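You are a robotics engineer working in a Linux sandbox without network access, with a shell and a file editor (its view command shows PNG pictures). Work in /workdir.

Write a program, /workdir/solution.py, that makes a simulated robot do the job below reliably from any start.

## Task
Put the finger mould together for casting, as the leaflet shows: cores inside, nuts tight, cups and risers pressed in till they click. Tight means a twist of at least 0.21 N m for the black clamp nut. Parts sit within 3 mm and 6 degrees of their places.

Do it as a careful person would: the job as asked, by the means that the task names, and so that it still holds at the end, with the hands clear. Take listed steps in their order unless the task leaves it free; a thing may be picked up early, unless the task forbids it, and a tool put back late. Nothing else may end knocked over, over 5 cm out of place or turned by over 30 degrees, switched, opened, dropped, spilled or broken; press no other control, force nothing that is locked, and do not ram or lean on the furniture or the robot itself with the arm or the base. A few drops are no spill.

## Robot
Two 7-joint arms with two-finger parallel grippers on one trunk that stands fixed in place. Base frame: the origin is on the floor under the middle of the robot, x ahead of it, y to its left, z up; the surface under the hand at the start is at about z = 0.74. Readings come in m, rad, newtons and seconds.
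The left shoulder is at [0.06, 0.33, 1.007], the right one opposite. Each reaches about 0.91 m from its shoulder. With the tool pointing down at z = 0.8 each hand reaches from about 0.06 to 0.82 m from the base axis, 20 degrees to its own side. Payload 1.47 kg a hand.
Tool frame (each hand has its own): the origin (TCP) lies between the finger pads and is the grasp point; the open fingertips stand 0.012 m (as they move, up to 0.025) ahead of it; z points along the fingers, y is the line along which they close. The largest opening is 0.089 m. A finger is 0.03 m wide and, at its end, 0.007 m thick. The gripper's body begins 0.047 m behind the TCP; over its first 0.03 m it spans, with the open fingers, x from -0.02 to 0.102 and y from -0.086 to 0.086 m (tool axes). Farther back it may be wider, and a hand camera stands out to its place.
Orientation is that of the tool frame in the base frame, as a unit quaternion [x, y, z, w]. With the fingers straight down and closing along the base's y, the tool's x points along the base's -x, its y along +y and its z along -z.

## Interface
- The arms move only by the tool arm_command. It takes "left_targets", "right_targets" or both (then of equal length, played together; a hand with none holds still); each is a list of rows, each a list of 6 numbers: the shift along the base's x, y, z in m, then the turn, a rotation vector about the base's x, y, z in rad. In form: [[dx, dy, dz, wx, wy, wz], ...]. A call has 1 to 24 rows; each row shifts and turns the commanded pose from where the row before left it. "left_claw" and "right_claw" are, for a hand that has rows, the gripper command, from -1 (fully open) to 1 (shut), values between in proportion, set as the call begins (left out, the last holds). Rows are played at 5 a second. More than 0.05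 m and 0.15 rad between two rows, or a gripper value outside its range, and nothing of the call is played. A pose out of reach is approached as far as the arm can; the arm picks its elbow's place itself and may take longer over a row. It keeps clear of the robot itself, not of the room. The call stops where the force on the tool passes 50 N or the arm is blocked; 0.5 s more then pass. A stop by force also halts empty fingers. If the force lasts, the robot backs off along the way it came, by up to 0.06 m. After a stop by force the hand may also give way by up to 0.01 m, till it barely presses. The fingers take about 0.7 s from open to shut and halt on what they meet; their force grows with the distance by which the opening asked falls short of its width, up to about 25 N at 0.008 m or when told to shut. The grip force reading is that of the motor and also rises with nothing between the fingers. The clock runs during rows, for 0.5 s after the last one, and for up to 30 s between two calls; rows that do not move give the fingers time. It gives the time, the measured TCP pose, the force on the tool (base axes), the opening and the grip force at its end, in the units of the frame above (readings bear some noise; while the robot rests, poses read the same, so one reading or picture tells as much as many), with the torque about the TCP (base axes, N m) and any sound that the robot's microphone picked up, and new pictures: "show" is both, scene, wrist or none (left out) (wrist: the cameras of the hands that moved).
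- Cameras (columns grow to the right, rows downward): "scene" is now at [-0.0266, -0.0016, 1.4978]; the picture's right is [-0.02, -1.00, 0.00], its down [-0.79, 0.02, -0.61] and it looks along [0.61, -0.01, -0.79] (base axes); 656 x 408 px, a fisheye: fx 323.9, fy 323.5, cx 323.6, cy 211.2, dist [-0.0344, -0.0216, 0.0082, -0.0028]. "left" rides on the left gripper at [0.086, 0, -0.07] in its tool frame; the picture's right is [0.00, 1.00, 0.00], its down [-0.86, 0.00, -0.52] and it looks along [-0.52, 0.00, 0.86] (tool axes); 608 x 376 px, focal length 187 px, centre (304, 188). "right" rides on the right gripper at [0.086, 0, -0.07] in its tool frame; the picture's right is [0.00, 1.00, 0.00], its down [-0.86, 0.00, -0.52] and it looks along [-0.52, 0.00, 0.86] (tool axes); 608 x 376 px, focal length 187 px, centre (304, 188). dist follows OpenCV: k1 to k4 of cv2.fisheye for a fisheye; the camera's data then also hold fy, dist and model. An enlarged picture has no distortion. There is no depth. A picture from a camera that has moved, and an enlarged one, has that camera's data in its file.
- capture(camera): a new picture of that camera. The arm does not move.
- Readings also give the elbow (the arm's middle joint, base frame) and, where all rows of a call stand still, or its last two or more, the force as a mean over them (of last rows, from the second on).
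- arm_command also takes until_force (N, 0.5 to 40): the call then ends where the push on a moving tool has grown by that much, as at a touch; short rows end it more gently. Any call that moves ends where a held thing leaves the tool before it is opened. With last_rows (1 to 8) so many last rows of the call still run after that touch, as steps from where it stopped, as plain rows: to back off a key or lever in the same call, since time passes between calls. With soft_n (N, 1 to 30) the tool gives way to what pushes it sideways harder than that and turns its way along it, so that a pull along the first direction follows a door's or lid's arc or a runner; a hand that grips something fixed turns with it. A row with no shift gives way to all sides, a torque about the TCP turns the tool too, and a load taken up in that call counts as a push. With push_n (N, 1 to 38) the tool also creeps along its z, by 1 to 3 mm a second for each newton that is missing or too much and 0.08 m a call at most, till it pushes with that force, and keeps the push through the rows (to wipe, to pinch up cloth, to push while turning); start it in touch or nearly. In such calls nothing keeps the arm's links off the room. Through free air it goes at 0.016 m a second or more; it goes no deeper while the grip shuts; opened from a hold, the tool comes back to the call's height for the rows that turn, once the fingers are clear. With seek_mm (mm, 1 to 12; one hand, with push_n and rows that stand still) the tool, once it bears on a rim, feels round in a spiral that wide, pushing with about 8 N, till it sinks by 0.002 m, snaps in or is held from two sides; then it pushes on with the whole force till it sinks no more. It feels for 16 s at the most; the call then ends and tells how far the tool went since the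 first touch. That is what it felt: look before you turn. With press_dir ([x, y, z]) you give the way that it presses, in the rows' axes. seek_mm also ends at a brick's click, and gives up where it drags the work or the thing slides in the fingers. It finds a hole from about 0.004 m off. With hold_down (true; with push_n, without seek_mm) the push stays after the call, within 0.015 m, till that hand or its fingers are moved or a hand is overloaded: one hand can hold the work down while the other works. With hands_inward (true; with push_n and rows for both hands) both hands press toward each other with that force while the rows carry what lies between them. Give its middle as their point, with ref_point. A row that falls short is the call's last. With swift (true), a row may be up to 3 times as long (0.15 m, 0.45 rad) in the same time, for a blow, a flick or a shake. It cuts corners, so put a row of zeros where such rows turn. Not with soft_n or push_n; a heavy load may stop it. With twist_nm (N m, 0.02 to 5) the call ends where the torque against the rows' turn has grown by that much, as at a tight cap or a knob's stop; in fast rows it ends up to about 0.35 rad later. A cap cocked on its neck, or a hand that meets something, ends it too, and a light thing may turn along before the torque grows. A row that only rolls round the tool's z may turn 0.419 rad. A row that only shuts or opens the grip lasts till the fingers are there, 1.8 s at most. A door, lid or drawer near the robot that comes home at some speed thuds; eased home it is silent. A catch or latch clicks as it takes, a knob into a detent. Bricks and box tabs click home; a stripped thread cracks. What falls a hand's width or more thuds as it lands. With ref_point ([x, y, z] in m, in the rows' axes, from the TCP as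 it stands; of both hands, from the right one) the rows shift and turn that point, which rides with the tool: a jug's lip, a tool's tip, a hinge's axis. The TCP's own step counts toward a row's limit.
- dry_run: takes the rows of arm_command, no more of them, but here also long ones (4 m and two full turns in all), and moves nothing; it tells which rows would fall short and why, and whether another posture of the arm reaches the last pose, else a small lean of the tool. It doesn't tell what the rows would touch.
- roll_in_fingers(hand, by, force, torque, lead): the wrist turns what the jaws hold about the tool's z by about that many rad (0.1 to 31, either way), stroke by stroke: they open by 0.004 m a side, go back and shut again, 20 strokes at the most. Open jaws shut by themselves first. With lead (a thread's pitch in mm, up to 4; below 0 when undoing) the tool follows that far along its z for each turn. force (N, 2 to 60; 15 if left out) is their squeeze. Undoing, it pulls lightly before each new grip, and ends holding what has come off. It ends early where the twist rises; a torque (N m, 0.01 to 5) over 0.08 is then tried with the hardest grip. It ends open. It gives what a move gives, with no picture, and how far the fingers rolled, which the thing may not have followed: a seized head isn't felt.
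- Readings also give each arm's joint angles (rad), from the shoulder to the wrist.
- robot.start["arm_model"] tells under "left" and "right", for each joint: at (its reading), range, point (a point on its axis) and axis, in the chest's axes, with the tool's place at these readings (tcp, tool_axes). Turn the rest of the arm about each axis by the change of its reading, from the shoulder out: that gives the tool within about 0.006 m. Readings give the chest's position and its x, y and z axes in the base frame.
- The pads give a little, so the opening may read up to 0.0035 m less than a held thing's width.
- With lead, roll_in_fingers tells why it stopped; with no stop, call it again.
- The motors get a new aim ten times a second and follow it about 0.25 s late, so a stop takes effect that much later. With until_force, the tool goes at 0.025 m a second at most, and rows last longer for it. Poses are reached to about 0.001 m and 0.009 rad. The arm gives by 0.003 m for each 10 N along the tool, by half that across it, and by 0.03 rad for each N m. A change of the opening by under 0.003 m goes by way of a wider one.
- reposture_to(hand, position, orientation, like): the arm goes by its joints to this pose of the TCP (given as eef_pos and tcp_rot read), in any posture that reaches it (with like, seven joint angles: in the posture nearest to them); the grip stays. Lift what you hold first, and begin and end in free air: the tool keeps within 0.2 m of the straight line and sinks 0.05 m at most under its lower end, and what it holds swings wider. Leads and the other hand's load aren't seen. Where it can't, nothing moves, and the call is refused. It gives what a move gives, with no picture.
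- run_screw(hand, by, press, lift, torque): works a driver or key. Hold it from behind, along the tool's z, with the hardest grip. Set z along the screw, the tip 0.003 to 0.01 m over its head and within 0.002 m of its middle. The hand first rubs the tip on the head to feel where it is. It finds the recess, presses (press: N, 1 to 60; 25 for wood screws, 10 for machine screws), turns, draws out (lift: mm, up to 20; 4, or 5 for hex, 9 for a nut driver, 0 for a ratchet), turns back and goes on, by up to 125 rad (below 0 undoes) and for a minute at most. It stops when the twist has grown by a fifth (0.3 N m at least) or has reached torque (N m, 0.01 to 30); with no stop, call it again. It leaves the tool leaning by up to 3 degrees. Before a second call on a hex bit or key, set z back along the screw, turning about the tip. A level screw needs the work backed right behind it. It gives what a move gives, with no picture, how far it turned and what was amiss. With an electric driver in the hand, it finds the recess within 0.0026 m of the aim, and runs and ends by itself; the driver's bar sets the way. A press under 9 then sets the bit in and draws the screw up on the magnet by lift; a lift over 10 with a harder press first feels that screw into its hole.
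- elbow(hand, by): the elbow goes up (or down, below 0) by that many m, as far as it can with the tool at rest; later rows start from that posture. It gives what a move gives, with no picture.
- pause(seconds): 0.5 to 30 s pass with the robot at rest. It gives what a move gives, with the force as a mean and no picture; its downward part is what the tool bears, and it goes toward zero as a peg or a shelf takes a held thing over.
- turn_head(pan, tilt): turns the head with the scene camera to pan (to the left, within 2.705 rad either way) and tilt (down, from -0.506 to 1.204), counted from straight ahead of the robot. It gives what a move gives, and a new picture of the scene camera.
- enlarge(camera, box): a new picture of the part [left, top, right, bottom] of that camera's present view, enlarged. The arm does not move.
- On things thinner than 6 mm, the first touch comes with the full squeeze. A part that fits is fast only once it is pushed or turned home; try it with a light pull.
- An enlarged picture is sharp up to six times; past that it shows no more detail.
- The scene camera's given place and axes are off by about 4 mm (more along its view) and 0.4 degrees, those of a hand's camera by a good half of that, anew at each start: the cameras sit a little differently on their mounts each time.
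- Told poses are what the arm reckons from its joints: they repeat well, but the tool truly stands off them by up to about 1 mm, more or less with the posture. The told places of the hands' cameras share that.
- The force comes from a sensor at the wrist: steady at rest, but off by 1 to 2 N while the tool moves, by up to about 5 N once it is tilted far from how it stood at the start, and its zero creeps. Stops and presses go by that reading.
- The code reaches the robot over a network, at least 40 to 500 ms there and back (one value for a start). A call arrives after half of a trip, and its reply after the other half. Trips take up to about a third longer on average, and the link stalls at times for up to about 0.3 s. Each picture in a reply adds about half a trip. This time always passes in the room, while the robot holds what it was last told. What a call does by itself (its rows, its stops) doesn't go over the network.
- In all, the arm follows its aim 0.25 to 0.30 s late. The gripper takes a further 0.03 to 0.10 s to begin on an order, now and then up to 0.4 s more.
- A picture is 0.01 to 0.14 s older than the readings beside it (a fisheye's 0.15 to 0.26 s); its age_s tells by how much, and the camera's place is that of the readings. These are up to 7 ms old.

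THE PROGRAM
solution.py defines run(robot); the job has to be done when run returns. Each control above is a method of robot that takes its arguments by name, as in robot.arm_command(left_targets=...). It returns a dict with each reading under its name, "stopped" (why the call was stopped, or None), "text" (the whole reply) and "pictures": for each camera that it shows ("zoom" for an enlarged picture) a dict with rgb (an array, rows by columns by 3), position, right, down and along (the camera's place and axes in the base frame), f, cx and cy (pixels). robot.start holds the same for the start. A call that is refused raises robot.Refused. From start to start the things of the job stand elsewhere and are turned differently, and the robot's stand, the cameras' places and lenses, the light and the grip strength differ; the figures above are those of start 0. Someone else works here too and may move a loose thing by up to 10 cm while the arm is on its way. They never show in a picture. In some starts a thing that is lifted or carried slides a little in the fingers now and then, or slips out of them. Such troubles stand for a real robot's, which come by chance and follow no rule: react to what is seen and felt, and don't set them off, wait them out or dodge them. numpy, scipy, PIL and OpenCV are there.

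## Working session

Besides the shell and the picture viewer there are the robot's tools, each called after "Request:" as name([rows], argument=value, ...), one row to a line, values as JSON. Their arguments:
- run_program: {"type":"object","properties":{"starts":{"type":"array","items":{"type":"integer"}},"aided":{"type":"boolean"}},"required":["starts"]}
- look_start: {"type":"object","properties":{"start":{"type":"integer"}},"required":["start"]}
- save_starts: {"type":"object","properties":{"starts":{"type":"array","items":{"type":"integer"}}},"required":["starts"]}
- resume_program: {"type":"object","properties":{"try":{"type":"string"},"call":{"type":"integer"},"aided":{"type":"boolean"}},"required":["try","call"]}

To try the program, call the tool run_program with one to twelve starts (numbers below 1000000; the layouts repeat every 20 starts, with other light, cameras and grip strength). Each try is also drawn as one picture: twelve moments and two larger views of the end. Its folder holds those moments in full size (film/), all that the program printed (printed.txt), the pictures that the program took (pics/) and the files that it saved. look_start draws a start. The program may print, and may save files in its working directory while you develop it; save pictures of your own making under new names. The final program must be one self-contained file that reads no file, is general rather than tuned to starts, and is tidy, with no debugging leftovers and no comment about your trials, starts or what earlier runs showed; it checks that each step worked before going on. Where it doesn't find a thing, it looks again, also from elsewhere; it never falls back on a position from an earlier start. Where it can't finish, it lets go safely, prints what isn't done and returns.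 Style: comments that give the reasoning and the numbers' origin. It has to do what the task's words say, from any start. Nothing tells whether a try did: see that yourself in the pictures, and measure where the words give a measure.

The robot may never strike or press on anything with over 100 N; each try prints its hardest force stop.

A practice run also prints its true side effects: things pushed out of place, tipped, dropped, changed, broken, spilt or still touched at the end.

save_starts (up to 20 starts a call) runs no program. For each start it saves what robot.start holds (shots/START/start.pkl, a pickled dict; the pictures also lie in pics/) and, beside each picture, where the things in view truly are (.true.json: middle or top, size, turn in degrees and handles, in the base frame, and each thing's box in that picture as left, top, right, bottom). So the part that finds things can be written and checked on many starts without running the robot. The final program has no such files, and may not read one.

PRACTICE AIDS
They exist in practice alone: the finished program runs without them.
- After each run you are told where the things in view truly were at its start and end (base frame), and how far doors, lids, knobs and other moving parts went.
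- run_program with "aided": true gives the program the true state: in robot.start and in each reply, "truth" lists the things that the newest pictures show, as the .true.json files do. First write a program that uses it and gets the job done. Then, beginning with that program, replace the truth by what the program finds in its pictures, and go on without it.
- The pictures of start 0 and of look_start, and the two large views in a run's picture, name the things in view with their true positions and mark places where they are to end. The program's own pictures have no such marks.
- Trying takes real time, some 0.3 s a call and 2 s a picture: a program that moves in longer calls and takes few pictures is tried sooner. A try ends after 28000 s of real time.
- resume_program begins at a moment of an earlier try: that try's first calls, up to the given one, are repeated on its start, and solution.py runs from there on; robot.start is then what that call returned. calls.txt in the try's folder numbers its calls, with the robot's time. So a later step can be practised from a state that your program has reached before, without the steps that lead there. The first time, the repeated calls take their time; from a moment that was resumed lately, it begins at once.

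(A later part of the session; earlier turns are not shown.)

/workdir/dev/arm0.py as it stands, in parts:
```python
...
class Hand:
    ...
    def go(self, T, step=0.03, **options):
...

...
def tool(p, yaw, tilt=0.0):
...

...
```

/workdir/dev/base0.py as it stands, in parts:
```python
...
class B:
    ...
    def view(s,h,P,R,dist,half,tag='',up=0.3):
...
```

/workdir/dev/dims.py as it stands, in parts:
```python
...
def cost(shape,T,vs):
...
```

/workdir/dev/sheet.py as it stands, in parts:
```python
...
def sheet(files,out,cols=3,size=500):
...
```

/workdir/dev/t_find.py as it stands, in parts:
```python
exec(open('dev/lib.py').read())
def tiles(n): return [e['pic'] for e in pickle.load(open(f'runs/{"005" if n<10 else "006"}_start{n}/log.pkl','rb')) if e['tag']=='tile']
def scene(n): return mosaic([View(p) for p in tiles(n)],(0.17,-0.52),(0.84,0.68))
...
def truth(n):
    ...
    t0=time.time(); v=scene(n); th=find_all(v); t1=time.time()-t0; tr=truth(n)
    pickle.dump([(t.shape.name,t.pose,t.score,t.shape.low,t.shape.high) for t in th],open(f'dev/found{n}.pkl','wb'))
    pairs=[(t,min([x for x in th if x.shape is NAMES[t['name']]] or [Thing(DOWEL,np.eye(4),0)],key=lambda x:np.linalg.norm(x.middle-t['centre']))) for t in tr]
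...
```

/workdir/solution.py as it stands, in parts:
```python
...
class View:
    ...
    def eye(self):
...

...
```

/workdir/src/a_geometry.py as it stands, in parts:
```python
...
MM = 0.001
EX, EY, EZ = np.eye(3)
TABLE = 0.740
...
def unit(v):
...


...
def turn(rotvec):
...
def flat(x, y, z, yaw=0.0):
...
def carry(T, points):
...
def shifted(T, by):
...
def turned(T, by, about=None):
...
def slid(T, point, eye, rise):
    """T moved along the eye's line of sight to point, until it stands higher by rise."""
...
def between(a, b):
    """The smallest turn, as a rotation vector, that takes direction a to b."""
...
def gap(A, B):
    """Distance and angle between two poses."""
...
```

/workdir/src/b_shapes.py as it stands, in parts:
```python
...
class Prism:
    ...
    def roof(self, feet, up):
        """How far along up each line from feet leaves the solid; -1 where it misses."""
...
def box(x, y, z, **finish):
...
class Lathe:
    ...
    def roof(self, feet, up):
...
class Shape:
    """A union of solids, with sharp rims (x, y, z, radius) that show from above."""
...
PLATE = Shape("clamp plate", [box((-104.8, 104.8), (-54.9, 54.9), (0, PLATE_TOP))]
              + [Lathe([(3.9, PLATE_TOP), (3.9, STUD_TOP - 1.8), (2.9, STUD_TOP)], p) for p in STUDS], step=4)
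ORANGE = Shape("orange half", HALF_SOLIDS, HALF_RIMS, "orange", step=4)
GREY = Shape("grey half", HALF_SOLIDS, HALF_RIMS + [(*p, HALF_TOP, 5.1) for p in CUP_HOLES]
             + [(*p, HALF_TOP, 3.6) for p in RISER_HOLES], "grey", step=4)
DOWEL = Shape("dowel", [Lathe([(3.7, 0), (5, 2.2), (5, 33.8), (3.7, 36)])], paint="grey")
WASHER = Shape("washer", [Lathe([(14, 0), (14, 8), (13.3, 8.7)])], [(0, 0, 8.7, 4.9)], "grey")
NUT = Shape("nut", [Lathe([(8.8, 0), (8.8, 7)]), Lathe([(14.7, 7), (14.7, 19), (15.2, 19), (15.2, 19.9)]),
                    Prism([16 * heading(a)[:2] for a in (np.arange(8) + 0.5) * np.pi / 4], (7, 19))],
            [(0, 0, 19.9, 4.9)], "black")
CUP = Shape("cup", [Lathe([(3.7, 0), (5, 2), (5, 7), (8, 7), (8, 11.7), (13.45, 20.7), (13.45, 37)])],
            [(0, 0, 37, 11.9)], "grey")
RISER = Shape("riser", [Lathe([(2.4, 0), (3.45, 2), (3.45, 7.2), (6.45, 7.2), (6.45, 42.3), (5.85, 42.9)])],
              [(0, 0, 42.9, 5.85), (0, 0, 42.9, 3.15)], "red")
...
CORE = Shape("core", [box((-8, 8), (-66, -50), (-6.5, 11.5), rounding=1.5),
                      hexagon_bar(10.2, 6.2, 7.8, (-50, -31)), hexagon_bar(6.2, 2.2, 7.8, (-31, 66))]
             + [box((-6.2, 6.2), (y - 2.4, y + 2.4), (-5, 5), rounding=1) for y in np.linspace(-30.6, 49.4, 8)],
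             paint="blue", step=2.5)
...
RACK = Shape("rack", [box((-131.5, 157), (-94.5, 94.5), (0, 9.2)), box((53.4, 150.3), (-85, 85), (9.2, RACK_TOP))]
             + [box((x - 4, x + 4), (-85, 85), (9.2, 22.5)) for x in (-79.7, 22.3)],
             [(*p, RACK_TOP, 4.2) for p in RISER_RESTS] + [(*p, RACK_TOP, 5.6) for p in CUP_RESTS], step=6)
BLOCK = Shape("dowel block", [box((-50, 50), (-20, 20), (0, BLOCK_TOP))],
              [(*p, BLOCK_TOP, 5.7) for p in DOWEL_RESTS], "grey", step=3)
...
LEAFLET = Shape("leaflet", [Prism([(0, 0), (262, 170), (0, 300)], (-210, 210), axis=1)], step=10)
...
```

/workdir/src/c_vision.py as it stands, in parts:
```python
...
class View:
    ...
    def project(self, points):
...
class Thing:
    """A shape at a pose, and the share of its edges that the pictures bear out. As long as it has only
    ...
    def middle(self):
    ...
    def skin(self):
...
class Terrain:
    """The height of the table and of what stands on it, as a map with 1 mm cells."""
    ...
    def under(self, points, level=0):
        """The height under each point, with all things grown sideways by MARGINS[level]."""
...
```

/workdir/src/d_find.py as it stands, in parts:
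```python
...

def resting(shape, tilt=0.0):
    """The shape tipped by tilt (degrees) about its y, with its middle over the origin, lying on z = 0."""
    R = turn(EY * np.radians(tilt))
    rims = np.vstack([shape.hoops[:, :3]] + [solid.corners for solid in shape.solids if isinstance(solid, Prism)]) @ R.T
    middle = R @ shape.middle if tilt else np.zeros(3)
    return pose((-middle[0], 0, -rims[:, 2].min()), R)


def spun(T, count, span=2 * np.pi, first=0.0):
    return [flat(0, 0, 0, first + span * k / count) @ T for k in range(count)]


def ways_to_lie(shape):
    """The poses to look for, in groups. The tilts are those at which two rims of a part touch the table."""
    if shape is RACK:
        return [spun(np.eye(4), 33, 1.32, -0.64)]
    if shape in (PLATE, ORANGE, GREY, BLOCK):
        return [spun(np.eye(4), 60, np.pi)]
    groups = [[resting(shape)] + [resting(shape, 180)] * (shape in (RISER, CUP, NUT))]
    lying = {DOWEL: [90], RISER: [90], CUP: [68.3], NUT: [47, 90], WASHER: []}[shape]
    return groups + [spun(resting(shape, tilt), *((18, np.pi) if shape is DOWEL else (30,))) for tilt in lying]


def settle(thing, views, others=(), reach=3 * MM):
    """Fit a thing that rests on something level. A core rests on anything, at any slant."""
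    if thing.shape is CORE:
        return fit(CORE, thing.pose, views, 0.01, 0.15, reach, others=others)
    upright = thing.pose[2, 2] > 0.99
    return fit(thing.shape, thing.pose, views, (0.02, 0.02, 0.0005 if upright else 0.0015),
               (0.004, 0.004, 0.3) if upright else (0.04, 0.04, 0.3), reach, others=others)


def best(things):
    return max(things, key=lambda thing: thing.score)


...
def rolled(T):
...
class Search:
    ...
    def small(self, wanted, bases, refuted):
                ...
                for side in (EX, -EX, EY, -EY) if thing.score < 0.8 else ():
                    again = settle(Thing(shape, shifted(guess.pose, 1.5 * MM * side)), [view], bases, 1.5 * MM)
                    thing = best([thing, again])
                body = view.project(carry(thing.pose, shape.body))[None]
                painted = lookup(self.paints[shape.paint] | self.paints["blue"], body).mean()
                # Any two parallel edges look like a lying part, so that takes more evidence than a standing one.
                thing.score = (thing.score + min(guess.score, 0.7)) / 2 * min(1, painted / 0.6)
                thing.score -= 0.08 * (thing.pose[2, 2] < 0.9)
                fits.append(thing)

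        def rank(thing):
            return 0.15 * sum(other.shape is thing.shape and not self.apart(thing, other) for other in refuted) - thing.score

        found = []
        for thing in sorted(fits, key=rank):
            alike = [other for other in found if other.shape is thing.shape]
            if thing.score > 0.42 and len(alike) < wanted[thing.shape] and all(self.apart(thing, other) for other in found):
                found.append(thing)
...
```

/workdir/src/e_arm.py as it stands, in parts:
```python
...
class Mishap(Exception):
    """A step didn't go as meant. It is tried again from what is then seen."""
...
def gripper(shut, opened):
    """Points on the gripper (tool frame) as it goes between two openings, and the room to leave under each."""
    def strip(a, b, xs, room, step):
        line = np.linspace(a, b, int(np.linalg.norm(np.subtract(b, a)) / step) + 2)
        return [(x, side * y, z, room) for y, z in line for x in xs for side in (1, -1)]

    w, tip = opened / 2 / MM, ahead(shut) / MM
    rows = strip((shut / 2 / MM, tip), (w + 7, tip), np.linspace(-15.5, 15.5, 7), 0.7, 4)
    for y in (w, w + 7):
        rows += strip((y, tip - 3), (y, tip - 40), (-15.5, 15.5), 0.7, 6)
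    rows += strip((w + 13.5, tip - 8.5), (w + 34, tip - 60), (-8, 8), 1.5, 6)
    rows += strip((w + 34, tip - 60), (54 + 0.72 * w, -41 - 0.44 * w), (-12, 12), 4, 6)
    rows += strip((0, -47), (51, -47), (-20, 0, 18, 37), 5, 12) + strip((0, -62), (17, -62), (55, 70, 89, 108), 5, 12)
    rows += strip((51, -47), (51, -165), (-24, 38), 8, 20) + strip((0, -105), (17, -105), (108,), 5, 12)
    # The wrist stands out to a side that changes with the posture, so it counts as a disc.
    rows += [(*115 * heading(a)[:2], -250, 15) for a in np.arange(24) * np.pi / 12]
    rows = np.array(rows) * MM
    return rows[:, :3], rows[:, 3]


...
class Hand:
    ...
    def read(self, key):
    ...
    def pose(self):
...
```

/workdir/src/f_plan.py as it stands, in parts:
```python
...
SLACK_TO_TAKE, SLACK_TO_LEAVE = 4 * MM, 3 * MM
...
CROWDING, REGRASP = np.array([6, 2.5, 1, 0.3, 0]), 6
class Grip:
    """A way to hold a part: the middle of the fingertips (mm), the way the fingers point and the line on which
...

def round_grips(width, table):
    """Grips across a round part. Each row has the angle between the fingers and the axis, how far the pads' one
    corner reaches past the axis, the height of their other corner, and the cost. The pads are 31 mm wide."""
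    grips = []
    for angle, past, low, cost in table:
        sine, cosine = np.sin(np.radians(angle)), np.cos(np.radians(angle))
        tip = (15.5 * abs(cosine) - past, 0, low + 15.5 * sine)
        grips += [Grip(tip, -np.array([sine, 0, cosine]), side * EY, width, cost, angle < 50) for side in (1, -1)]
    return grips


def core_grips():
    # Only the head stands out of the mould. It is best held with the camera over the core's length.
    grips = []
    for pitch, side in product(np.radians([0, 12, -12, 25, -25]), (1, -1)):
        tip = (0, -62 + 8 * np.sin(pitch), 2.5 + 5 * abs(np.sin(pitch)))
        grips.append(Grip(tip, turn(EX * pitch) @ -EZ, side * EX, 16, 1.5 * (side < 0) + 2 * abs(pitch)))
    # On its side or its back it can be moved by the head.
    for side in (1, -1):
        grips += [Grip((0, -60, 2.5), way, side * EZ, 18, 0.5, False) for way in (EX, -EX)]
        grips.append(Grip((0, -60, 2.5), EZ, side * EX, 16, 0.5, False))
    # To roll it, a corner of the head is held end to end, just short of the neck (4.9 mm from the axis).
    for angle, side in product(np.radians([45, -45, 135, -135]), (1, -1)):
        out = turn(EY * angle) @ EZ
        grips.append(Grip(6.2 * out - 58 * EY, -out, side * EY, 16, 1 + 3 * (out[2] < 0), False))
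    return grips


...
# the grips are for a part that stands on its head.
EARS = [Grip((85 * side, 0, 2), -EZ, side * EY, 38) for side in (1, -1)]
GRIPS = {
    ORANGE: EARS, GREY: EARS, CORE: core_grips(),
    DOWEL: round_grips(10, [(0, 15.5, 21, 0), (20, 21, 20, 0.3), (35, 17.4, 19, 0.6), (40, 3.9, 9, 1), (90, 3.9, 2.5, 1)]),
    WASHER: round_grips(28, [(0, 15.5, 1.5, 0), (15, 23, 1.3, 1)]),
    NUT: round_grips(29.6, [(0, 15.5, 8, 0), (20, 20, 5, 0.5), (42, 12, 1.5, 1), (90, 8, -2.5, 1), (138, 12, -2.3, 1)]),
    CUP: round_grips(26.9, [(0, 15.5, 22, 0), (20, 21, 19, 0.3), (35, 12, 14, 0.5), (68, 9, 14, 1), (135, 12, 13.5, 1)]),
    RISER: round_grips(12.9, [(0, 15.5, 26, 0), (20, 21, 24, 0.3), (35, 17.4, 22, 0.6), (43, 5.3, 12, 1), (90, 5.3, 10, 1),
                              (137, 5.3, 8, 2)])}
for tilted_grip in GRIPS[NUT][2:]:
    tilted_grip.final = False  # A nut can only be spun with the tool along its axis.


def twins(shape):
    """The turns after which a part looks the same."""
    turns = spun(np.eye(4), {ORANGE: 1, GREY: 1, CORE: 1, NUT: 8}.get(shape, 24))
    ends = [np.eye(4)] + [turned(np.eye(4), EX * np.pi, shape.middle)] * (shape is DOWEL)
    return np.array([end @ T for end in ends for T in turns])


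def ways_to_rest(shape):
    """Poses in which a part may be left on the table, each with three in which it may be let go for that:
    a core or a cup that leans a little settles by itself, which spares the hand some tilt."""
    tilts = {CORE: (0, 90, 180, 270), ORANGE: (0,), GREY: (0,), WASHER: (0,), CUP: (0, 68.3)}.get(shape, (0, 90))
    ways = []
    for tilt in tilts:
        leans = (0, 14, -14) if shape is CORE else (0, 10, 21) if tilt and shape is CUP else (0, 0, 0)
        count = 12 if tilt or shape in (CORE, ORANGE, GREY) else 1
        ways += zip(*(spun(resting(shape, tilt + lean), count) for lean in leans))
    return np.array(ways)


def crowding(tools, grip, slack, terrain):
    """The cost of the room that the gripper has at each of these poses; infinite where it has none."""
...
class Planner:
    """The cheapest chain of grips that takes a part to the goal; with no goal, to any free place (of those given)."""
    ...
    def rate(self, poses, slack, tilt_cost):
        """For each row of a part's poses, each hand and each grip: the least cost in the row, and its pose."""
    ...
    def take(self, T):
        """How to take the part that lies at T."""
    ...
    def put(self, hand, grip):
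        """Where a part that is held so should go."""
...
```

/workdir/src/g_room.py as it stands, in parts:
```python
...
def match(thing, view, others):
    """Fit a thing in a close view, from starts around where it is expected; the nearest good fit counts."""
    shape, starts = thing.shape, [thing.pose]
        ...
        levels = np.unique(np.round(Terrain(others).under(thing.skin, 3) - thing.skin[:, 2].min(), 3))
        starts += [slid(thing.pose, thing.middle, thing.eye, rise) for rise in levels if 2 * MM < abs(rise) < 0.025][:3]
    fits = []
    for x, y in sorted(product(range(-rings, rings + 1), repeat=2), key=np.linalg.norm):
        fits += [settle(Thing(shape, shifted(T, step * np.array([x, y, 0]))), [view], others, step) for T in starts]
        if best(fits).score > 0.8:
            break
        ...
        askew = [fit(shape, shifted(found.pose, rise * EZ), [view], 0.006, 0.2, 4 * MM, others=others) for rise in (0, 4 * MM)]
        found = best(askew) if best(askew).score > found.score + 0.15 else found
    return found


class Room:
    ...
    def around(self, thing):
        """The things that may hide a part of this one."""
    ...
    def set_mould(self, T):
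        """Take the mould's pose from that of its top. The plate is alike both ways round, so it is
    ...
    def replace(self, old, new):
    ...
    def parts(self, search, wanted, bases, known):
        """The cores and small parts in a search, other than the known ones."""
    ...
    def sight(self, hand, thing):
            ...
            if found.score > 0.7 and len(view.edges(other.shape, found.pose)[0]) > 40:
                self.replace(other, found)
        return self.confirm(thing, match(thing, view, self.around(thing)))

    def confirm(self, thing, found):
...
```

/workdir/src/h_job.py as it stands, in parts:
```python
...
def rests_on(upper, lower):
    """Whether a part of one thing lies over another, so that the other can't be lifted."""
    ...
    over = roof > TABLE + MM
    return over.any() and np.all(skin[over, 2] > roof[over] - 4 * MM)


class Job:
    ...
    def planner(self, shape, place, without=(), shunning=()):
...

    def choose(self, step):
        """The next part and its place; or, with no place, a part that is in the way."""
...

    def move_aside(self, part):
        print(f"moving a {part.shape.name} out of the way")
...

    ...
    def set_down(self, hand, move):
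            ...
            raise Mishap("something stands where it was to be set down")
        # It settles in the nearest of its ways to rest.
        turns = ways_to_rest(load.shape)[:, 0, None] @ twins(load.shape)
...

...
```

```bash
cd /workdir; cat > dev/t_plan.py <<'E'
exec(open('dev/lib.py').read())
import copy
SH={s.name:s for s in (PLATE,ORANGE,GREY,CORE,DOWEL,WASHER,CUP,RISER,NUT,RACK,BLOCK,LEAFLET)}
def load(n):
    room=Room.__new__(Room); room.hands={}; room.fixtures,room.loose,room.refuted,room.vacated=[],[],[],[]; room.mould,room.built,room.assembly=None,[(PLATE,np.eye(4))],[]
    for name,T,s,lo,hi in pickle.load(open(f'dev/found{n}.pkl','rb')):
        sh=SH.get(name) or Shape('clutter',[box(*zip(lo/MM,hi/MM))],step=50)
        if sh is CORE and T[2,2]<-.5: T=rolled(T)[2]
        if sh is PLATE: room.set_mould(T)
        else: (room.loose if sh in COUNTS else room.fixtures).append(Thing(sh,T,s))
    job=Job.__new__(Job); job.room=room; job.shunned=[]; return job
def tilt(m): return round(np.degrees(np.arccos(-m.tool[2,2].clip(-1,1))))
def settled(shape,M):
    T=max((ways_to_rest(shape)[:,0,None]@twins(shape)).reshape(-1,4,4),key=lambda T:np.sum(T[:3,:3]*M[:3,:3]))
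    T=shifted(T,carry(M,shape.middle)-carry(T,shape.middle)); return Thing(shape,shifted(T,(Thing(shape,M).skin[:,2].min()-Thing(shape,T).skin[:,2].min())*EZ))
for n in map(int,sys.argv[1:]):
    t0=time.time(); job=load(n); room=job.room; out=[]
    for step in copy.copy(STEPS):
        step=copy.copy(step); step.places=list(step.places); k=0
        while step.places and k<6:
            k+=1
            try: part,place=job.choose(step)
            except Mishap as e: out.append(f'!!{step.shape.name} {e} {[p.middle.round(3).tolist() for p in job.parts(step)]}'); break
            shun=() if place is not None else [(part.middle,.1),(room.mould[:3,3],.16+part.shape.radius)]
            s=('ASIDE ' if place is None else '')+part.shape.name[:3]; c0=None
            for hop in range(5):
                m=job.planner(part.shape,place,[part],shun).take(part.pose); room.loose.remove(part); room.vacated.append(part); c0=c0 or m.cost
                p=job.planner(part.shape,place,(),shun).put(m.hand,m.grip); s+=f' {m.hand[0]}{GRIPS[part.shape].index(m.grip)}/{tilt(m)}>{tilt(p)}'
                if np.isinf(p.cost): s+='!!INF'; step.places=[]; break
                if p.final: room.add(part.shape,place); step.places[:]=[o for o in step.places if o is not place]; break
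                part=settled(part.shape,p.T); room.loose.append(part)
                if place is None: break
            if c0>3.5 or hop or place is None: out.append(f'{s} c{c0:.1f}')
    print(n,f'{time.time()-t0:.0f}s',' | '.join(out),flush=True)
E
export OMP_NUM_THREADS=1; (python3 dev/t_plan.py 0 1 2 3 4 5 6 7 8 9 > /tmp/f1.txt 2>&1 & python3 dev/t_plan.py 10 11 12 13 14 15 16 17 18 19 > /tmp/f2.txt 2>&1; wait); cat /tmp/f1.txt /tmp/f2.txt
```

```text
0 33s cor r8/18>25 c5.5 | cor r8/25>25 c5.7 | cup l7/1>0 r5/33>35 c12.1 | ris r8/0>0 r7/47>43 c14.0
1 32s cor r0/1>0 c3.9 | ASIDE ris r0/0>0 c9.0 | cor r10/1>14 r18/45>31 r2/12>12 c19.2 | ASIDE ris r8/0>0 c9.0 | ris r8/0>0 r7/47>43 c14.6
2 6s !!core no hand can get at it [[0.308, -0.018, 0.749], [0.313, -0.133, 0.769]]
3 40s cor l0/2>0 c3.9 | cup r6/1>0 r4/33>35 c10.7 | ris l9/0>0 l7/47>43 c14.5
4 15s !!core no hand can get at it [[0.455, -0.183, 0.767]] | ris r9/0>0 r7/47>43 c14.7
5 7s cor l0/9>0 c3.6 | ASIDE nut r0/0>0 c8.7 | cor r2/14>12 c3.5
6 14s ASIDE cor r14/10>14 c13.8 | ASIDE cup r0/0>0 c9.4 | cor l17/45>31 r2/12>12 c12.6
7 6s 
8 10s cor r0/0>0 c4.0 | ASIDE nut r0/0>0 c8.6 | !!core no hand can get at it [[0.295, -0.076, 0.755]] | !!riser no hand can get at it [[0.341, -0.111, 0.755], [0.501, 0.048, 0.746]]
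9 9s cor l8/24>25 c7.1 | !!core no hand can get at it [[0.294, -0.338, 0.748]]
10 6s cor l0/0>0 c3.6
11 32s cor r4/6>12 r0/0>0 c7.4 | cor l14/1>0 r17/45>31 r0/0>0 c16.5 | cor l20/45>31 r17/45>31 r0/0>0 c27.1 | ris l8/0>0 r7/47>43 c14.2
12 9s !!core no hand can get at it [[0.362, 0.029, 0.748]] | !!riser no hand can get at it [[0.324, 0.056, 0.746], [0.575, -0.053, 0.746]]
13 46s dow r7/50>40 l0/0>0 c14.4 | nut r8/48>48 l5/48>42 l0/0>0 c24.2 | cup l6/0>0 r4/33>35 c10.4
14 14s cor l10/1>14 r18/45>31 l0/0>0 c17.0 | !!core no hand can get at it [[0.541, -0.285, 0.746]] | cup l5/33>35 c5.0
15 17s cor r8/25>28 l0/0>0 c10.8 | cor r8/19>28 r2/12>12 c10.9
16 12s cor l8/19>25 c5.5 | cor r11/1>14 l17/45>31 r0/0>0 c18.2 | !!core no hand can get at it [[0.567, 0.018, 0.748]]
17 7s !!core no hand can get at it [[0.32, -0.033, 0.748]]
18 33s cor r3/12>12 c4.0 | !!core no hand can get at it [[0.402, -0.175, 0.765]] | cup l7/1>0 l5/33>35 c11.3
19 7s ASIDE cor l4/22>12 c10.4 | ora l1/0>0 c4.2 | !!core no hand can get at it [[0.393, -0.248, 0.745]]
```

```bash
cd /workdir; python3 - <<'E'
s=open('src/d_find.py').read()
a=s.index("def resting("); b=s.index("def spun(")
s=s[:a]+'''# The tilts (degrees) at which a part can rest on a level: where two of its rims touch it, or a face.
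TILTS = {DOWEL: (0, 90), RISER: (0, 90, 180), CUP: (0, 68.3, 180), NUT: (0, 90, 47, 180), CORE: (0, 90, 180, 270)}


def bottom(shape, T):
    rims = np.vstack([shape.hoops[:, :3]] + [solid.corners for solid in shape.solids if isinstance(solid, Prism)])
    return carry(T, rims)[:, 2].min()


def resting(shape, tilt=0.0):
    """The shape tipped by tilt (degrees) about its y, with its middle over the origin, lying on z = 0."""
    T = pose(R=turn(EY * np.radians(tilt)))
    return shifted(T, (-carry(T, shape.middle)[0], 0, -bottom(shape, T)))


def levelled(shape, T):
    """T, tipped about the part's middle into the nearest of its TILTS."""
    side = EX if shape is CORE else unit(T[2, :3] * [1, 1, 0])
    ups = [T[:3, :3] @ (np.sin(tilt) * side + np.cos(tilt) * EZ) for tilt in np.radians(TILTS.get(shape, (0,)) + (180,) * (shape is DOWEL))]
    return turned(T, between(max(ups, key=lambda up: up[2]), EZ), carry(T, shape.middle))


'''+s[b:]
a=s.index("    groups = [[resting(shape)]"); b=s.index("def settle(")
s=s[:a]+'''    tilts = TILTS.get(shape, (0,))
    lying = [spun(resting(shape, tilt), *((18, np.pi) if shape is DOWEL else (30,))) for tilt in tilts if tilt % 180]
    return [[resting(shape, tilt) for tilt in tilts if not tilt % 180]] + lying


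'''+s[b:]
s=s.replace('''def best(things):''','''def grounded(thing, eye, others):
    """A fit leaves height and tilt a little off. A part that nearly rests on a level is made to rest on it."""
    if thing.shape is CORE:
        return thing
    T = levelled(thing.shape, thing.pose)
    rise = Terrain([other for other in others if other.shape is not CORE]).under(thing.middle) - bottom(thing.shape, T)
    if gap(T, thing.pose)[1] > 0.1 or abs(rise) > 2.5 * MM:
        return thing
    return Thing(thing.shape, slid(T, thing.middle, eye, rise), thing.score)


def best(things):''')
s=s.replace("                fits.append(thing)\n","                fits.append(grounded(thing, view.eye, bases))\n")
open('src/d_find.py','w').write(s)

s=open('src/g_room.py').read()
s=s.replace('''if 2 * MM < abs(rise) < 0.025][:3]
''','''if 2 * MM < abs(rise) < 0.025][:3]
        if shape is not CORE and thing.pose[2, 2] < 0.9:
            starts.insert(0, flat(*thing.middle[:2], bottom(shape, thing.pose)))
''')
s=s.replace('''        found = best(askew) if best(askew).score > found.score + 0.15 else found
    return found
''','''        found = best(askew) if best(askew).score > found.score + 0.15 else found
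    return found
''')
s=s.replace('''                self.replace(other, found)
        return self.confirm(thing, match(thing, view, self.around(thing)))''','''                self.replace(other, grounded(found, view.eye, self.around(other)))
        others = self.around(thing)
        return self.confirm(thing, grounded(match(thing, view, others), view.eye, others))''')
open('src/g_room.py','w').write(s)

s=open('src/f_plan.py').read()
s=s.replace("2.5 + 5 * abs(np.sin(pitch)))","4 + 3 * abs(np.sin(pitch)))")
s=s.replace('''        grips.append(Grip(6.2 * out - 58 * EY, -out,''','''        tip = 6.2 * out - 58 * EY + 3 * out * [1, 0, -1]
        grips.append(Grip(tip, -out,''')
s=s.replace('''    tilts = {CORE: (0, 90, 180, 270), ORANGE: (0,), GREY: (0,), WASHER: (0,), CUP: (0, 68.3)}.get(shape, (0, 90))
    ways = []
    for tilt in tilts:''','''    ways = []
    for tilt in TILTS.get(shape, (0,))[:4 if shape is CORE else 2]:''')
open('src/f_plan.py','w').write(s)
s=open('src/e_arm.py').read()
s=s.replace("(-8, 8), 1.5, 6)","(-8, 8), 0.7, 6)")
open('src/e_arm.py','w').write(s)
s=open('src/h_job.py').read()
a=s.index("        # It settles in the nearest"); b=s.index("        room.loose.append(part)\n        self.let_go")
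s=s[:a]+'''        T = levelled(load.shape, move.T)
        part = Thing(load.shape, shifted(T, (bottom(load.shape, move.T) - bottom(load.shape, T)) * EZ))
'''+s[b:]
open('src/h_job.py','w').write(s)

s=open('dev/t_plan.py').read()
a=s.index("def settled"); b=s.index("for n in map")
s=s[:a]+'''def settled(shape,M):
    T=levelled(shape,M); return Thing(shape,shifted(T,(bottom(shape,M)-bottom(shape,T))*EZ))
'''+s[b:]
s=s.replace("exec(open('dev/lib.py').read())","exec(open('dev/t_find.py').read().split('if __name__')[0])")
s=s.replace("    job=Job.__new__(Job)","""    tr=truth(n); off=np.array([t for t in tr if 'plate' in t['name']][0]['centre'])[:2]-room.mould[:2,3]; eye=np.array([-.01,0,1.49])
    for i,t in enumerate(room.loose):
        if t.shape is CORE:
            c=min([x for x in tr if 'core' in x['name']],key=lambda x:np.linalg.norm(x['centre']-t.middle))
            if np.linalg.norm(c['centre']-t.middle)<.03:
                T=min(rolled(t.pose),key=lambda R:abs(np.degrees(np.arccos(R[2,2].clip(-1,1)))-c['tilt'])+.1*np.degrees(gap(R,t.pose)[1])); m=carry(T,CORE.middle)
                room.loose[i]=Thing(CORE,slid(T,m,eye,c['centre'][2]-m[2]))
        elif t.shape is NUT and t.pose[2,2]<.9: room.loose[i]=Thing(NUT,flat(*t.middle[:2],TABLE))
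        else: room.loose[i]=grounded(t,eye,room.fixtures)
    job=Job.__new__(Job)""")
s=s.replace("out.append(f'!!{step.shape.name} {e} {[p.middle.round(3).tolist() for p in job.parts(step)]}')","out.append(f'!!{step.shape.name} {[(p.middle.round(3).tolist(),p.pose[2,:3].round(2).tolist(),job.planner(p.shape,None,[p]).rate((p.pose@twins(p.shape))[None],.004,1.5)[0].min().round(1)) for p in job.parts(step)]} goal {job.planner(step.shape,step.places[0]).cost.min():.1f}')")
open('dev/t_plan.py','w').write(s)
E
cat > dev/plan_all.sh <<'E'
export OMP_NUM_THREADS=1; (python3 dev/t_plan.py 0 1 2 3 4 5 6 7 8 9 > /tmp/f1.txt 2>&1 & python3 dev/t_plan.py 10 11 12 13 14 15 16 17 18 19 > /tmp/f2.txt 2>&1; wait); cat /tmp/f1.txt /tmp/f2.txt
E
sh dev/plan_all.sh
```

```text
0 26s cor r8/18>25 c7.0 | cup l7/0>0 r5/33>35 c12.1 | ris r8/0>0 l7/47>43 c16.3
1 18s cor r0/1>0 c4.1 | cor r6/26>25 c4.8 | ASIDE ris r8/0>0 c9.0 | ris r8/0>0 r7/47>43 c13.2
2 7s cor l8/24>25 c10.7 | !!core [([0.308, -0.018, 0.748], [0.01, -0.02, 1.0], np.float64(inf))] goal 0.4
3 36s cup r6/0>0 r4/33>35 c11.4 | ris l9/0>0 l7/47>43 c14.5
4 18s !!core [([0.455, -0.183, 0.766], [-0.0, 0.15, 0.99], np.float64(inf))] goal 0.4 | ris r9/0>0 r7/47>43 c14.7
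5 7s ASIDE nut r0/0>0 c7.2
6 19s ASIDE cor r14/10>14 c13.5 | ASIDE cup r0/0>0 c9.4 | cor l17/45>31 r0/0>0 c11.0
7 7s 
8 7s ASIDE nut r0/0>0 c7.2 | !!core [([0.295, -0.076, 0.754], [-0.0, -0.1, 1.0], np.float64(inf))] goal 0.4 | !!washer [([0.517, 0.079, 0.744], [-0.0, -0.0, 1.0], np.float64(1.0))] goal 0.3 | ris l7/47>43 c6.5 | !!riser [([0.501, 0.048, 0.746], [-1.0, -0.0, 0.0], np.float64(inf))] goal 0.1
9 6s cor r4/11>12 c4.1 | cor l2/9>12 c8.2
10 7s 
11 21s cor l14/1>0 r17/45>31 r0/0>0 c16.5 | cor l20/45>31 r17/45>31 r0/0>0 c24.8 | ris l8/0>0 r7/47>43 c14.2
12 26s cor r4/11>12 c9.3 | ris l8/0>0 r7/47>43 c13.4 | ris l9/0>0 r7/47>43 c14.4
13 35s dow r7/50>40 l0/0>0 c14.4 | nut r3/20>20 l1/0>0 c7.3 | cup l6/0>10 l5/33>35 c11.0
14 17s cor l19/46>31 r0/0>0 c10.1 | cor r18/44>31 l0/0>0 c11.0 | cup l5/33>35 c5.0
15 13s cor l4/12>12 c4.2 | cor r8/19>25 r0/0>0 c9.2
16 15s cor l8/19>25 c5.5 | cor r11/1>14 l17/45>31 r0/0>0 c20.0 | nut l0/0>0 c6.3
17 8s !!core [([0.32, -0.033, 0.748], [0.01, 0.01, 1.0], np.float64(inf))] goal 0.4
18 27s !!core [([0.401, -0.175, 0.765], [-0.02, 0.12, 0.99], np.float64(inf))] goal 0.4 | cup l7/0>0 l5/33>35 c11.3
19 7s ASIDE cor l4/22>12 c10.4 | ora l1/0>0 c4.2 | cor l8/17>25 c4.6
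```

```bash
cd /workdir; cat > /tmp/a.py <<'E'
sys_argv=None
exec(open('dev/t_plan.py').read().split("for n in map")[0])
ims=[]
for n,P in ((2,(.308,-.018,.748)),(4,(.455,-.183,.766)),(8,(.295,-.076,.754)),(17,(.32,-.033,.748)),(18,(.401,-.175,.765)),(8,(.501,.048,.746))):
    v=scene(n); im=cv2.imread(f'pics/find{n}.jpg')[...,::-1]; u,w=v.project(np.array(P)).astype(int); ims.append(np.ascontiguousarray(im[max(w-190,0):w+190,u-190:u+190]))
sheet(ims,'pics/a.png',3,480)
for shape,tl in ((RISER,90),(CUP,68.3)):
  p=Planner(shape,None,Terrain([]),None,[])
  for P in ((.35,0),(.5,.05),(.35,-.25),(.5,-.3)):
    poses=np.array([shifted(T,(*P,TABLE)) for T in spun(resting(shape,tl),12)])
    c=p.rate(poses[:,None]@twins(shape),.004,1.5)[0][:,:,[g.final for g in GRIPS[shape]]].min(2)
    print(shape.name,P,c[:,0].round(1),c[:,1].round(1))
E
python3 /tmp/a.py
```

```text
riser (0.35, 0) [inf inf  3. inf inf inf inf  3. inf inf inf inf] [inf inf inf inf inf  3. inf inf inf inf  3. inf]
riser (0.5, 0.05) [inf 3.  2.8 3.2 inf inf inf 3.  2.9 3.1 inf inf] [inf inf inf inf 2.7 2.6 3.7 inf inf 3.3 2.7 3.2]
riser (0.35, -0.25) [inf 2.5 2.5 inf inf 4.1 2.4 3.3 inf inf inf inf] [inf inf inf inf inf inf inf inf inf inf inf inf]
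riser (0.5, -0.3) [inf inf 3.4 2.5 inf inf 2.4 inf inf inf inf inf] [inf inf inf 3.1 3.2 inf inf inf 3.6 3.  inf inf]
cup (0.35, 0) [0.9 0.9 0.9 2.3 inf inf 1.7 0.9 0.9 0.9 0.8 0.8] [0.9 0.8 0.8 0.9 0.9 0.9 1.7 inf inf 2.3 0.9 0.9]
cup (0.5, 0.05) [0.9 0.9 0.9 0.9 inf inf inf 0.9 0.9 0.9 0.9 1.3] [2.4 inf inf 1.8 0.9 0.9 1.8 inf inf 1.2 0.9 0.9]
cup (0.35, -0.25) [inf 0.9 1.  inf inf 1.9 0.9 1.1 inf inf inf inf] [0.8 0.8 0.9 0.9 2.4 5.1 inf inf 5.2 2.5 0.9 0.9]
cup (0.5, -0.3) [inf inf inf 1.2 inf 1.8 1.9 inf inf inf inf inf] [0.8 0.8 0.9 0.9 0.9 inf inf inf 1.1 0.9 0.9 0.9]
```

View /workdir/pics/a.png

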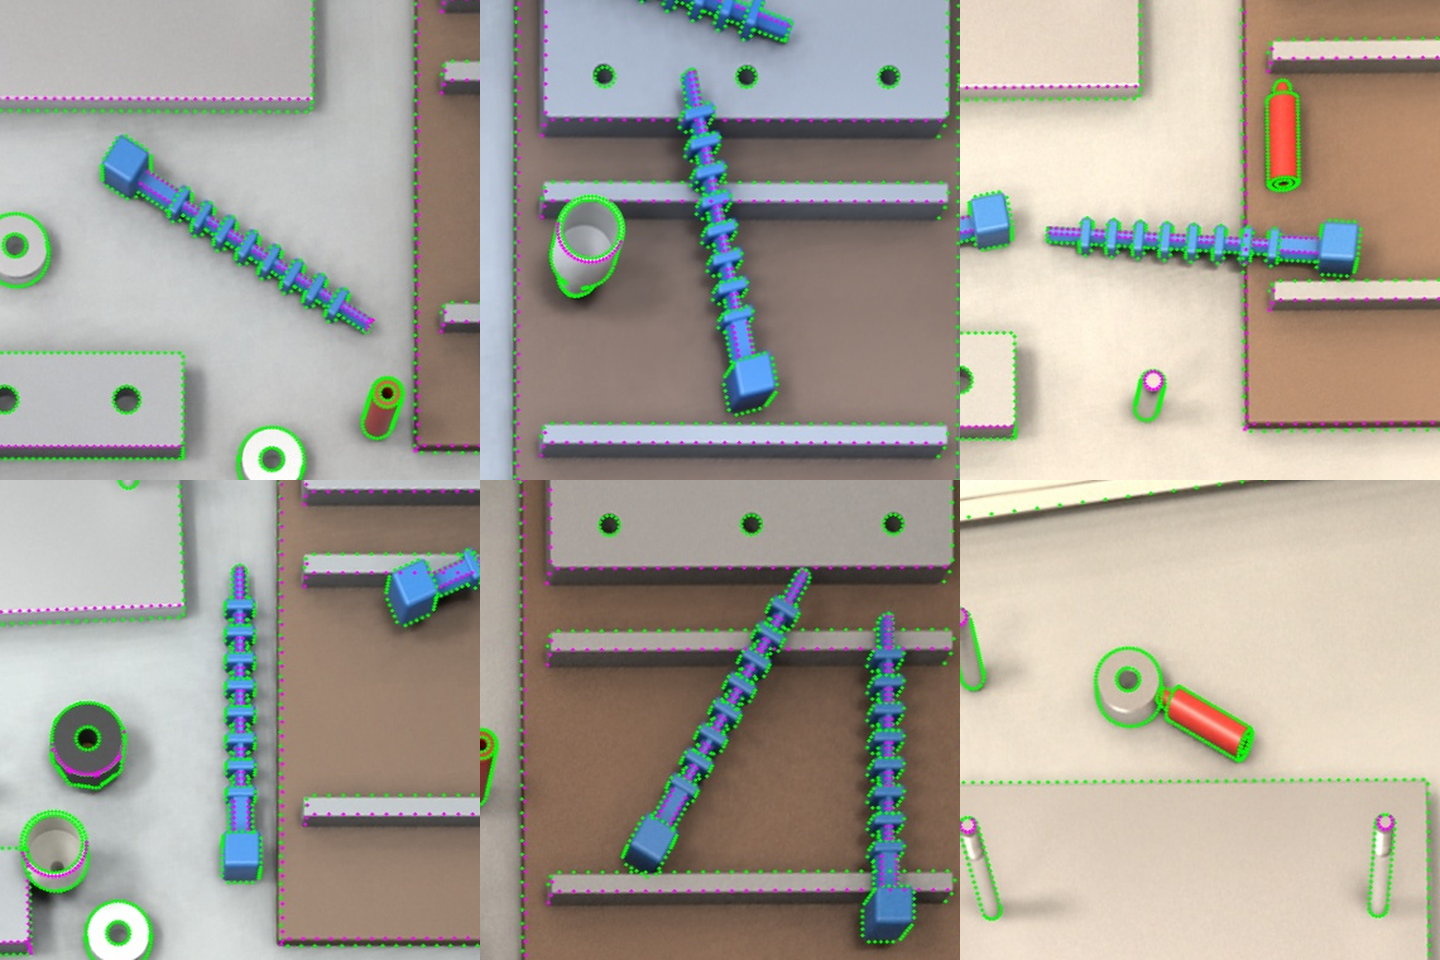

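```bash
cd /workdir; python3 - <<'E'
s=open('src/f_plan.py').read()
a=s.index("def core_grips"); b=s.index("    # To roll it")
s=s[:a]+'''def core_grips():
    # Only the head stands out of the mould. It is best held with the camera over the core's length.
    grips = []
    for (pitch, y), side in product([(0, -60), (0, -51), (0.2, -59), (-0.2, -61), (0.42, -58), (-0.42, -62)], (1, -1)):
        cost = 1.5 * (side < 0) + 2 * abs(pitch) + 0.5 * (y > -55)
        grips.append(Grip((0, y, 4 + 3 * abs(pitch)), turn(EX * pitch) @ -EZ, side * EX, 16, cost))
    # Any way up, it can be moved by three of its ribs.
    for y, side in product((-19, 4, 26), (1, -1)):
        for way, closing, width in ((EZ, EX, 12.4), (-EZ, EX, 12.4), (EX, EZ, 10), (-EX, EZ, 10)):
            grips.append(Grip(3 * way + y * EY, way, side * closing, width, 0.3 + abs(y + 19) / 40, False))
'''+s[b:]
a=s.index("EARS = "); b=s.index("def twins")
s=s[:a]+'''EARS = [Grip((85 * side, 0, 2), -EZ, side * EY, 38) for side in (1, -1)]
GRIPS = {
    ORANGE: EARS, GREY: EARS, CORE: core_grips(),
    DOWEL: round_grips(10, 40, [(0, 15.5, 21, 0), (20, 21, 20, 0.3), (35, 17.4, 19, 0.6), (40, 3.9, 9, 1),
                                (90, 3.9, 2.5, 1), (90, 3.9, 18, 2)]),
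    WASHER: round_grips(28, 15, [(0, 15.5, 1.5, 0), (0, 25, 1.5, 1.5), (15, 23, 1.3, 1)]),
    NUT: round_grips(29.6, 0, [(0, 15.5, 8, 0), (20, 20, 5, 0.5), (42, 12, 1.5, 1), (90, 8, -2.5, 1), (138, 12, -2.3, 1)]),
    CUP: round_grips(26.9, 35, [(0, 15.5, 22, 0), (20, 21, 19, 0.3), (35, 12, 14, 0.5), (68, 9, 14, 1), (68, 9, 2, 2), (135, 12, 13.5, 1)]),
    RISER: round_grips(12.9, 43, [(0, 15.5, 26, 0), (20, 21, 24, 0.3), (35, 17.4, 22, 0.6), (43, 5.3, 12, 1),
                                  (90, 5.3, 10, 1), (90, 5.3, -8, 2), (90, 5.3, 26, 2), (137, 5.3, 8, 2)])}


'''+s[b:]
s=s.replace("def round_grips(width, table):","def round_grips(width, most, table):").replace("cost, angle < 50)","cost, angle <= most)")
s=s.replace('''the height of their other corner, and the cost. The pads are 31 mm wide."""''','''the height of their lowest corner, and the cost. The pads are 31 mm wide.
    Up to the angle most, a grip will do for putting the part in; a nut can only be spun about the tool's axis."""''')
open('src/f_plan.py','w').write(s)

s=open('src/h_job.py').read()
s=s.replace("return over.any() and np.all(skin[over, 2] > roof[over] - 4 * MM)","return over.sum() > 2 and np.all(skin[over, 2] > roof[over] - 2.5 * MM)")
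a=s.index("    def choose(self"); b=s.index("    def move_aside")
s=s[:a]+'''    def blockers(self, part, place):
        """The loose parts that lie on this one, or where it is to go."""
        fitted = Thing(part.shape, self.room.mould @ place).skin
        return [other for other in self.room.loose if other is not part
                and (rests_on(other, part) or np.any(Terrain([other]).under(fitted, 2) > fitted[:, 2] - MM))]

    def choose(self, step):
        """The next part and its place; or, with no place, a part that is in the way."""
        room, parts, places = self.room, self.parts(step), step.places
        costs = np.array([[self.planner(step.shape, place, [part]).take(part.pose).cost + 50 * bool(self.blockers(part, place))
                           for place in places] for part in parts])
        count = min(costs.shape)
        pairings = [list(zip(rows, columns)) for rows in permutations(range(len(parts)), count)
                    for columns in permutations(range(len(places)), count)]
        pairs = min(pairings, key=lambda pairs: sum(min(costs[pair], 1e3) for pair in pairs))
        # Of the best pairing, a lying part goes first, while the mould still has room for a leaning hand.
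        i, k = min(pairs, key=lambda pair: costs[pair] - 15 * (step.shape is not CORE and parts[pair[0]].pose[2, 2] < 0.7))
        blockers = self.blockers(parts[i], places[k])
        # What would be done if no loose parts were there shows which of them are in the hand's way.
        for part in parts if np.isinf(costs[i, k]) else ():
            planner = self.planner(step.shape, places[k], room.loose)
            take = planner.take(part.pose)
            for move in (take, planner.put(take.hand, take.grip)) if np.isfinite(take.cost) else ():
                blockers += [other for other in room.loose if other is not part
                             and crowding(move.tool[None], move.grip, SLACK_TO_TAKE, Terrain([other]))[0] > CROWDING[1]]
        for other in blockers:
            if np.isfinite(self.planner(other.shape, None, [other]).take(other.pose).cost):
                return other, None
        if np.isinf(costs[i, k]):
            self.shunned.clear()
            raise Mishap("no hand can get at it")
        return parts[i], places[k]

'''+s[b:]
open('src/h_job.py','w').write(s)
E
sh dev/plan_all.sh
```

```text
0 32s cor r6/12>11 c4.3 | cup l7/0>0 r5/33>35 c11.2 | ris r8/0>0 l7/47>43 c13.9
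1 20s cor r0/1>0 c4.1 | ris r9/0>0 r7/47>43 c13.9
2 13s cor l13/1>0 l0/0>0 c7.5
3 42s cup r6/0>0 r4/33>35 c11.0 | ris l9/0>0 r7/47>43 c14.4
4 19s ris r8/0>0 l7/47>43 c13.1
5 11s ASIDE nut r0/0>0 c7.2
6 34s ASIDE cor r27/10>14 c8.2 | ASIDE cup r0/0>0 c9.4 | cor l37/45>31 r0/0>0 c11.0
7 9s 
8 18s ASIDE nut r0/0>0 c7.2 | cor r29/5>0 r0/0>0 c8.0 | ris l7/47>43 c6.4 | !!riser [([0.501, 0.048, 0.746], [-1.0, -0.0, 0.0], np.float64(inf))] goal 0.1
9 17s cor l0/4>0 c6.1 | cor r17/1>0 l0/0>0 c7.4
10 9s 
11 42s cor l19/1>0 r37/45>31 r0/0>0 c16.2 | cor l15/7>0 r37/45>31 r0/0>0 c18.1 | ris l8/0>0 r7/47>43 c12.6
12 35s cor r6/11>11 c4.3 | ris l8/0>0 r7/47>43 c13.4 | ris l9/0>0 r7/47>43 c13.8
13 37s dow r7/50>40 l0/0>0 c14.4 | nut r3/20>20 l1/0>0 c7.3 | cup l6/0>0 r4/33>35 c10.1
14 29s cor l39/46>31 r0/0>0 c10.4 | cor r38/44>31 l0/0>0 c11.0 | cup l5/33>35 c5.0
15 23s cor r13/6>0 r0/0>0 c7.0
16 23s cor r15/1>14 l37/45>31 r0/0>0 c17.4 | nut l0/0>0 c6.3
17 18s cor r13/1>0 r0/0>0 c13.5
18 37s cor l13/7>0 l0/0>0 c6.9 | cup l7/0>0 r5/33>35 c10.2
19 10s ASIDE cor l6/22>11 c10.3 | ora l1/0>0 c4.2
```

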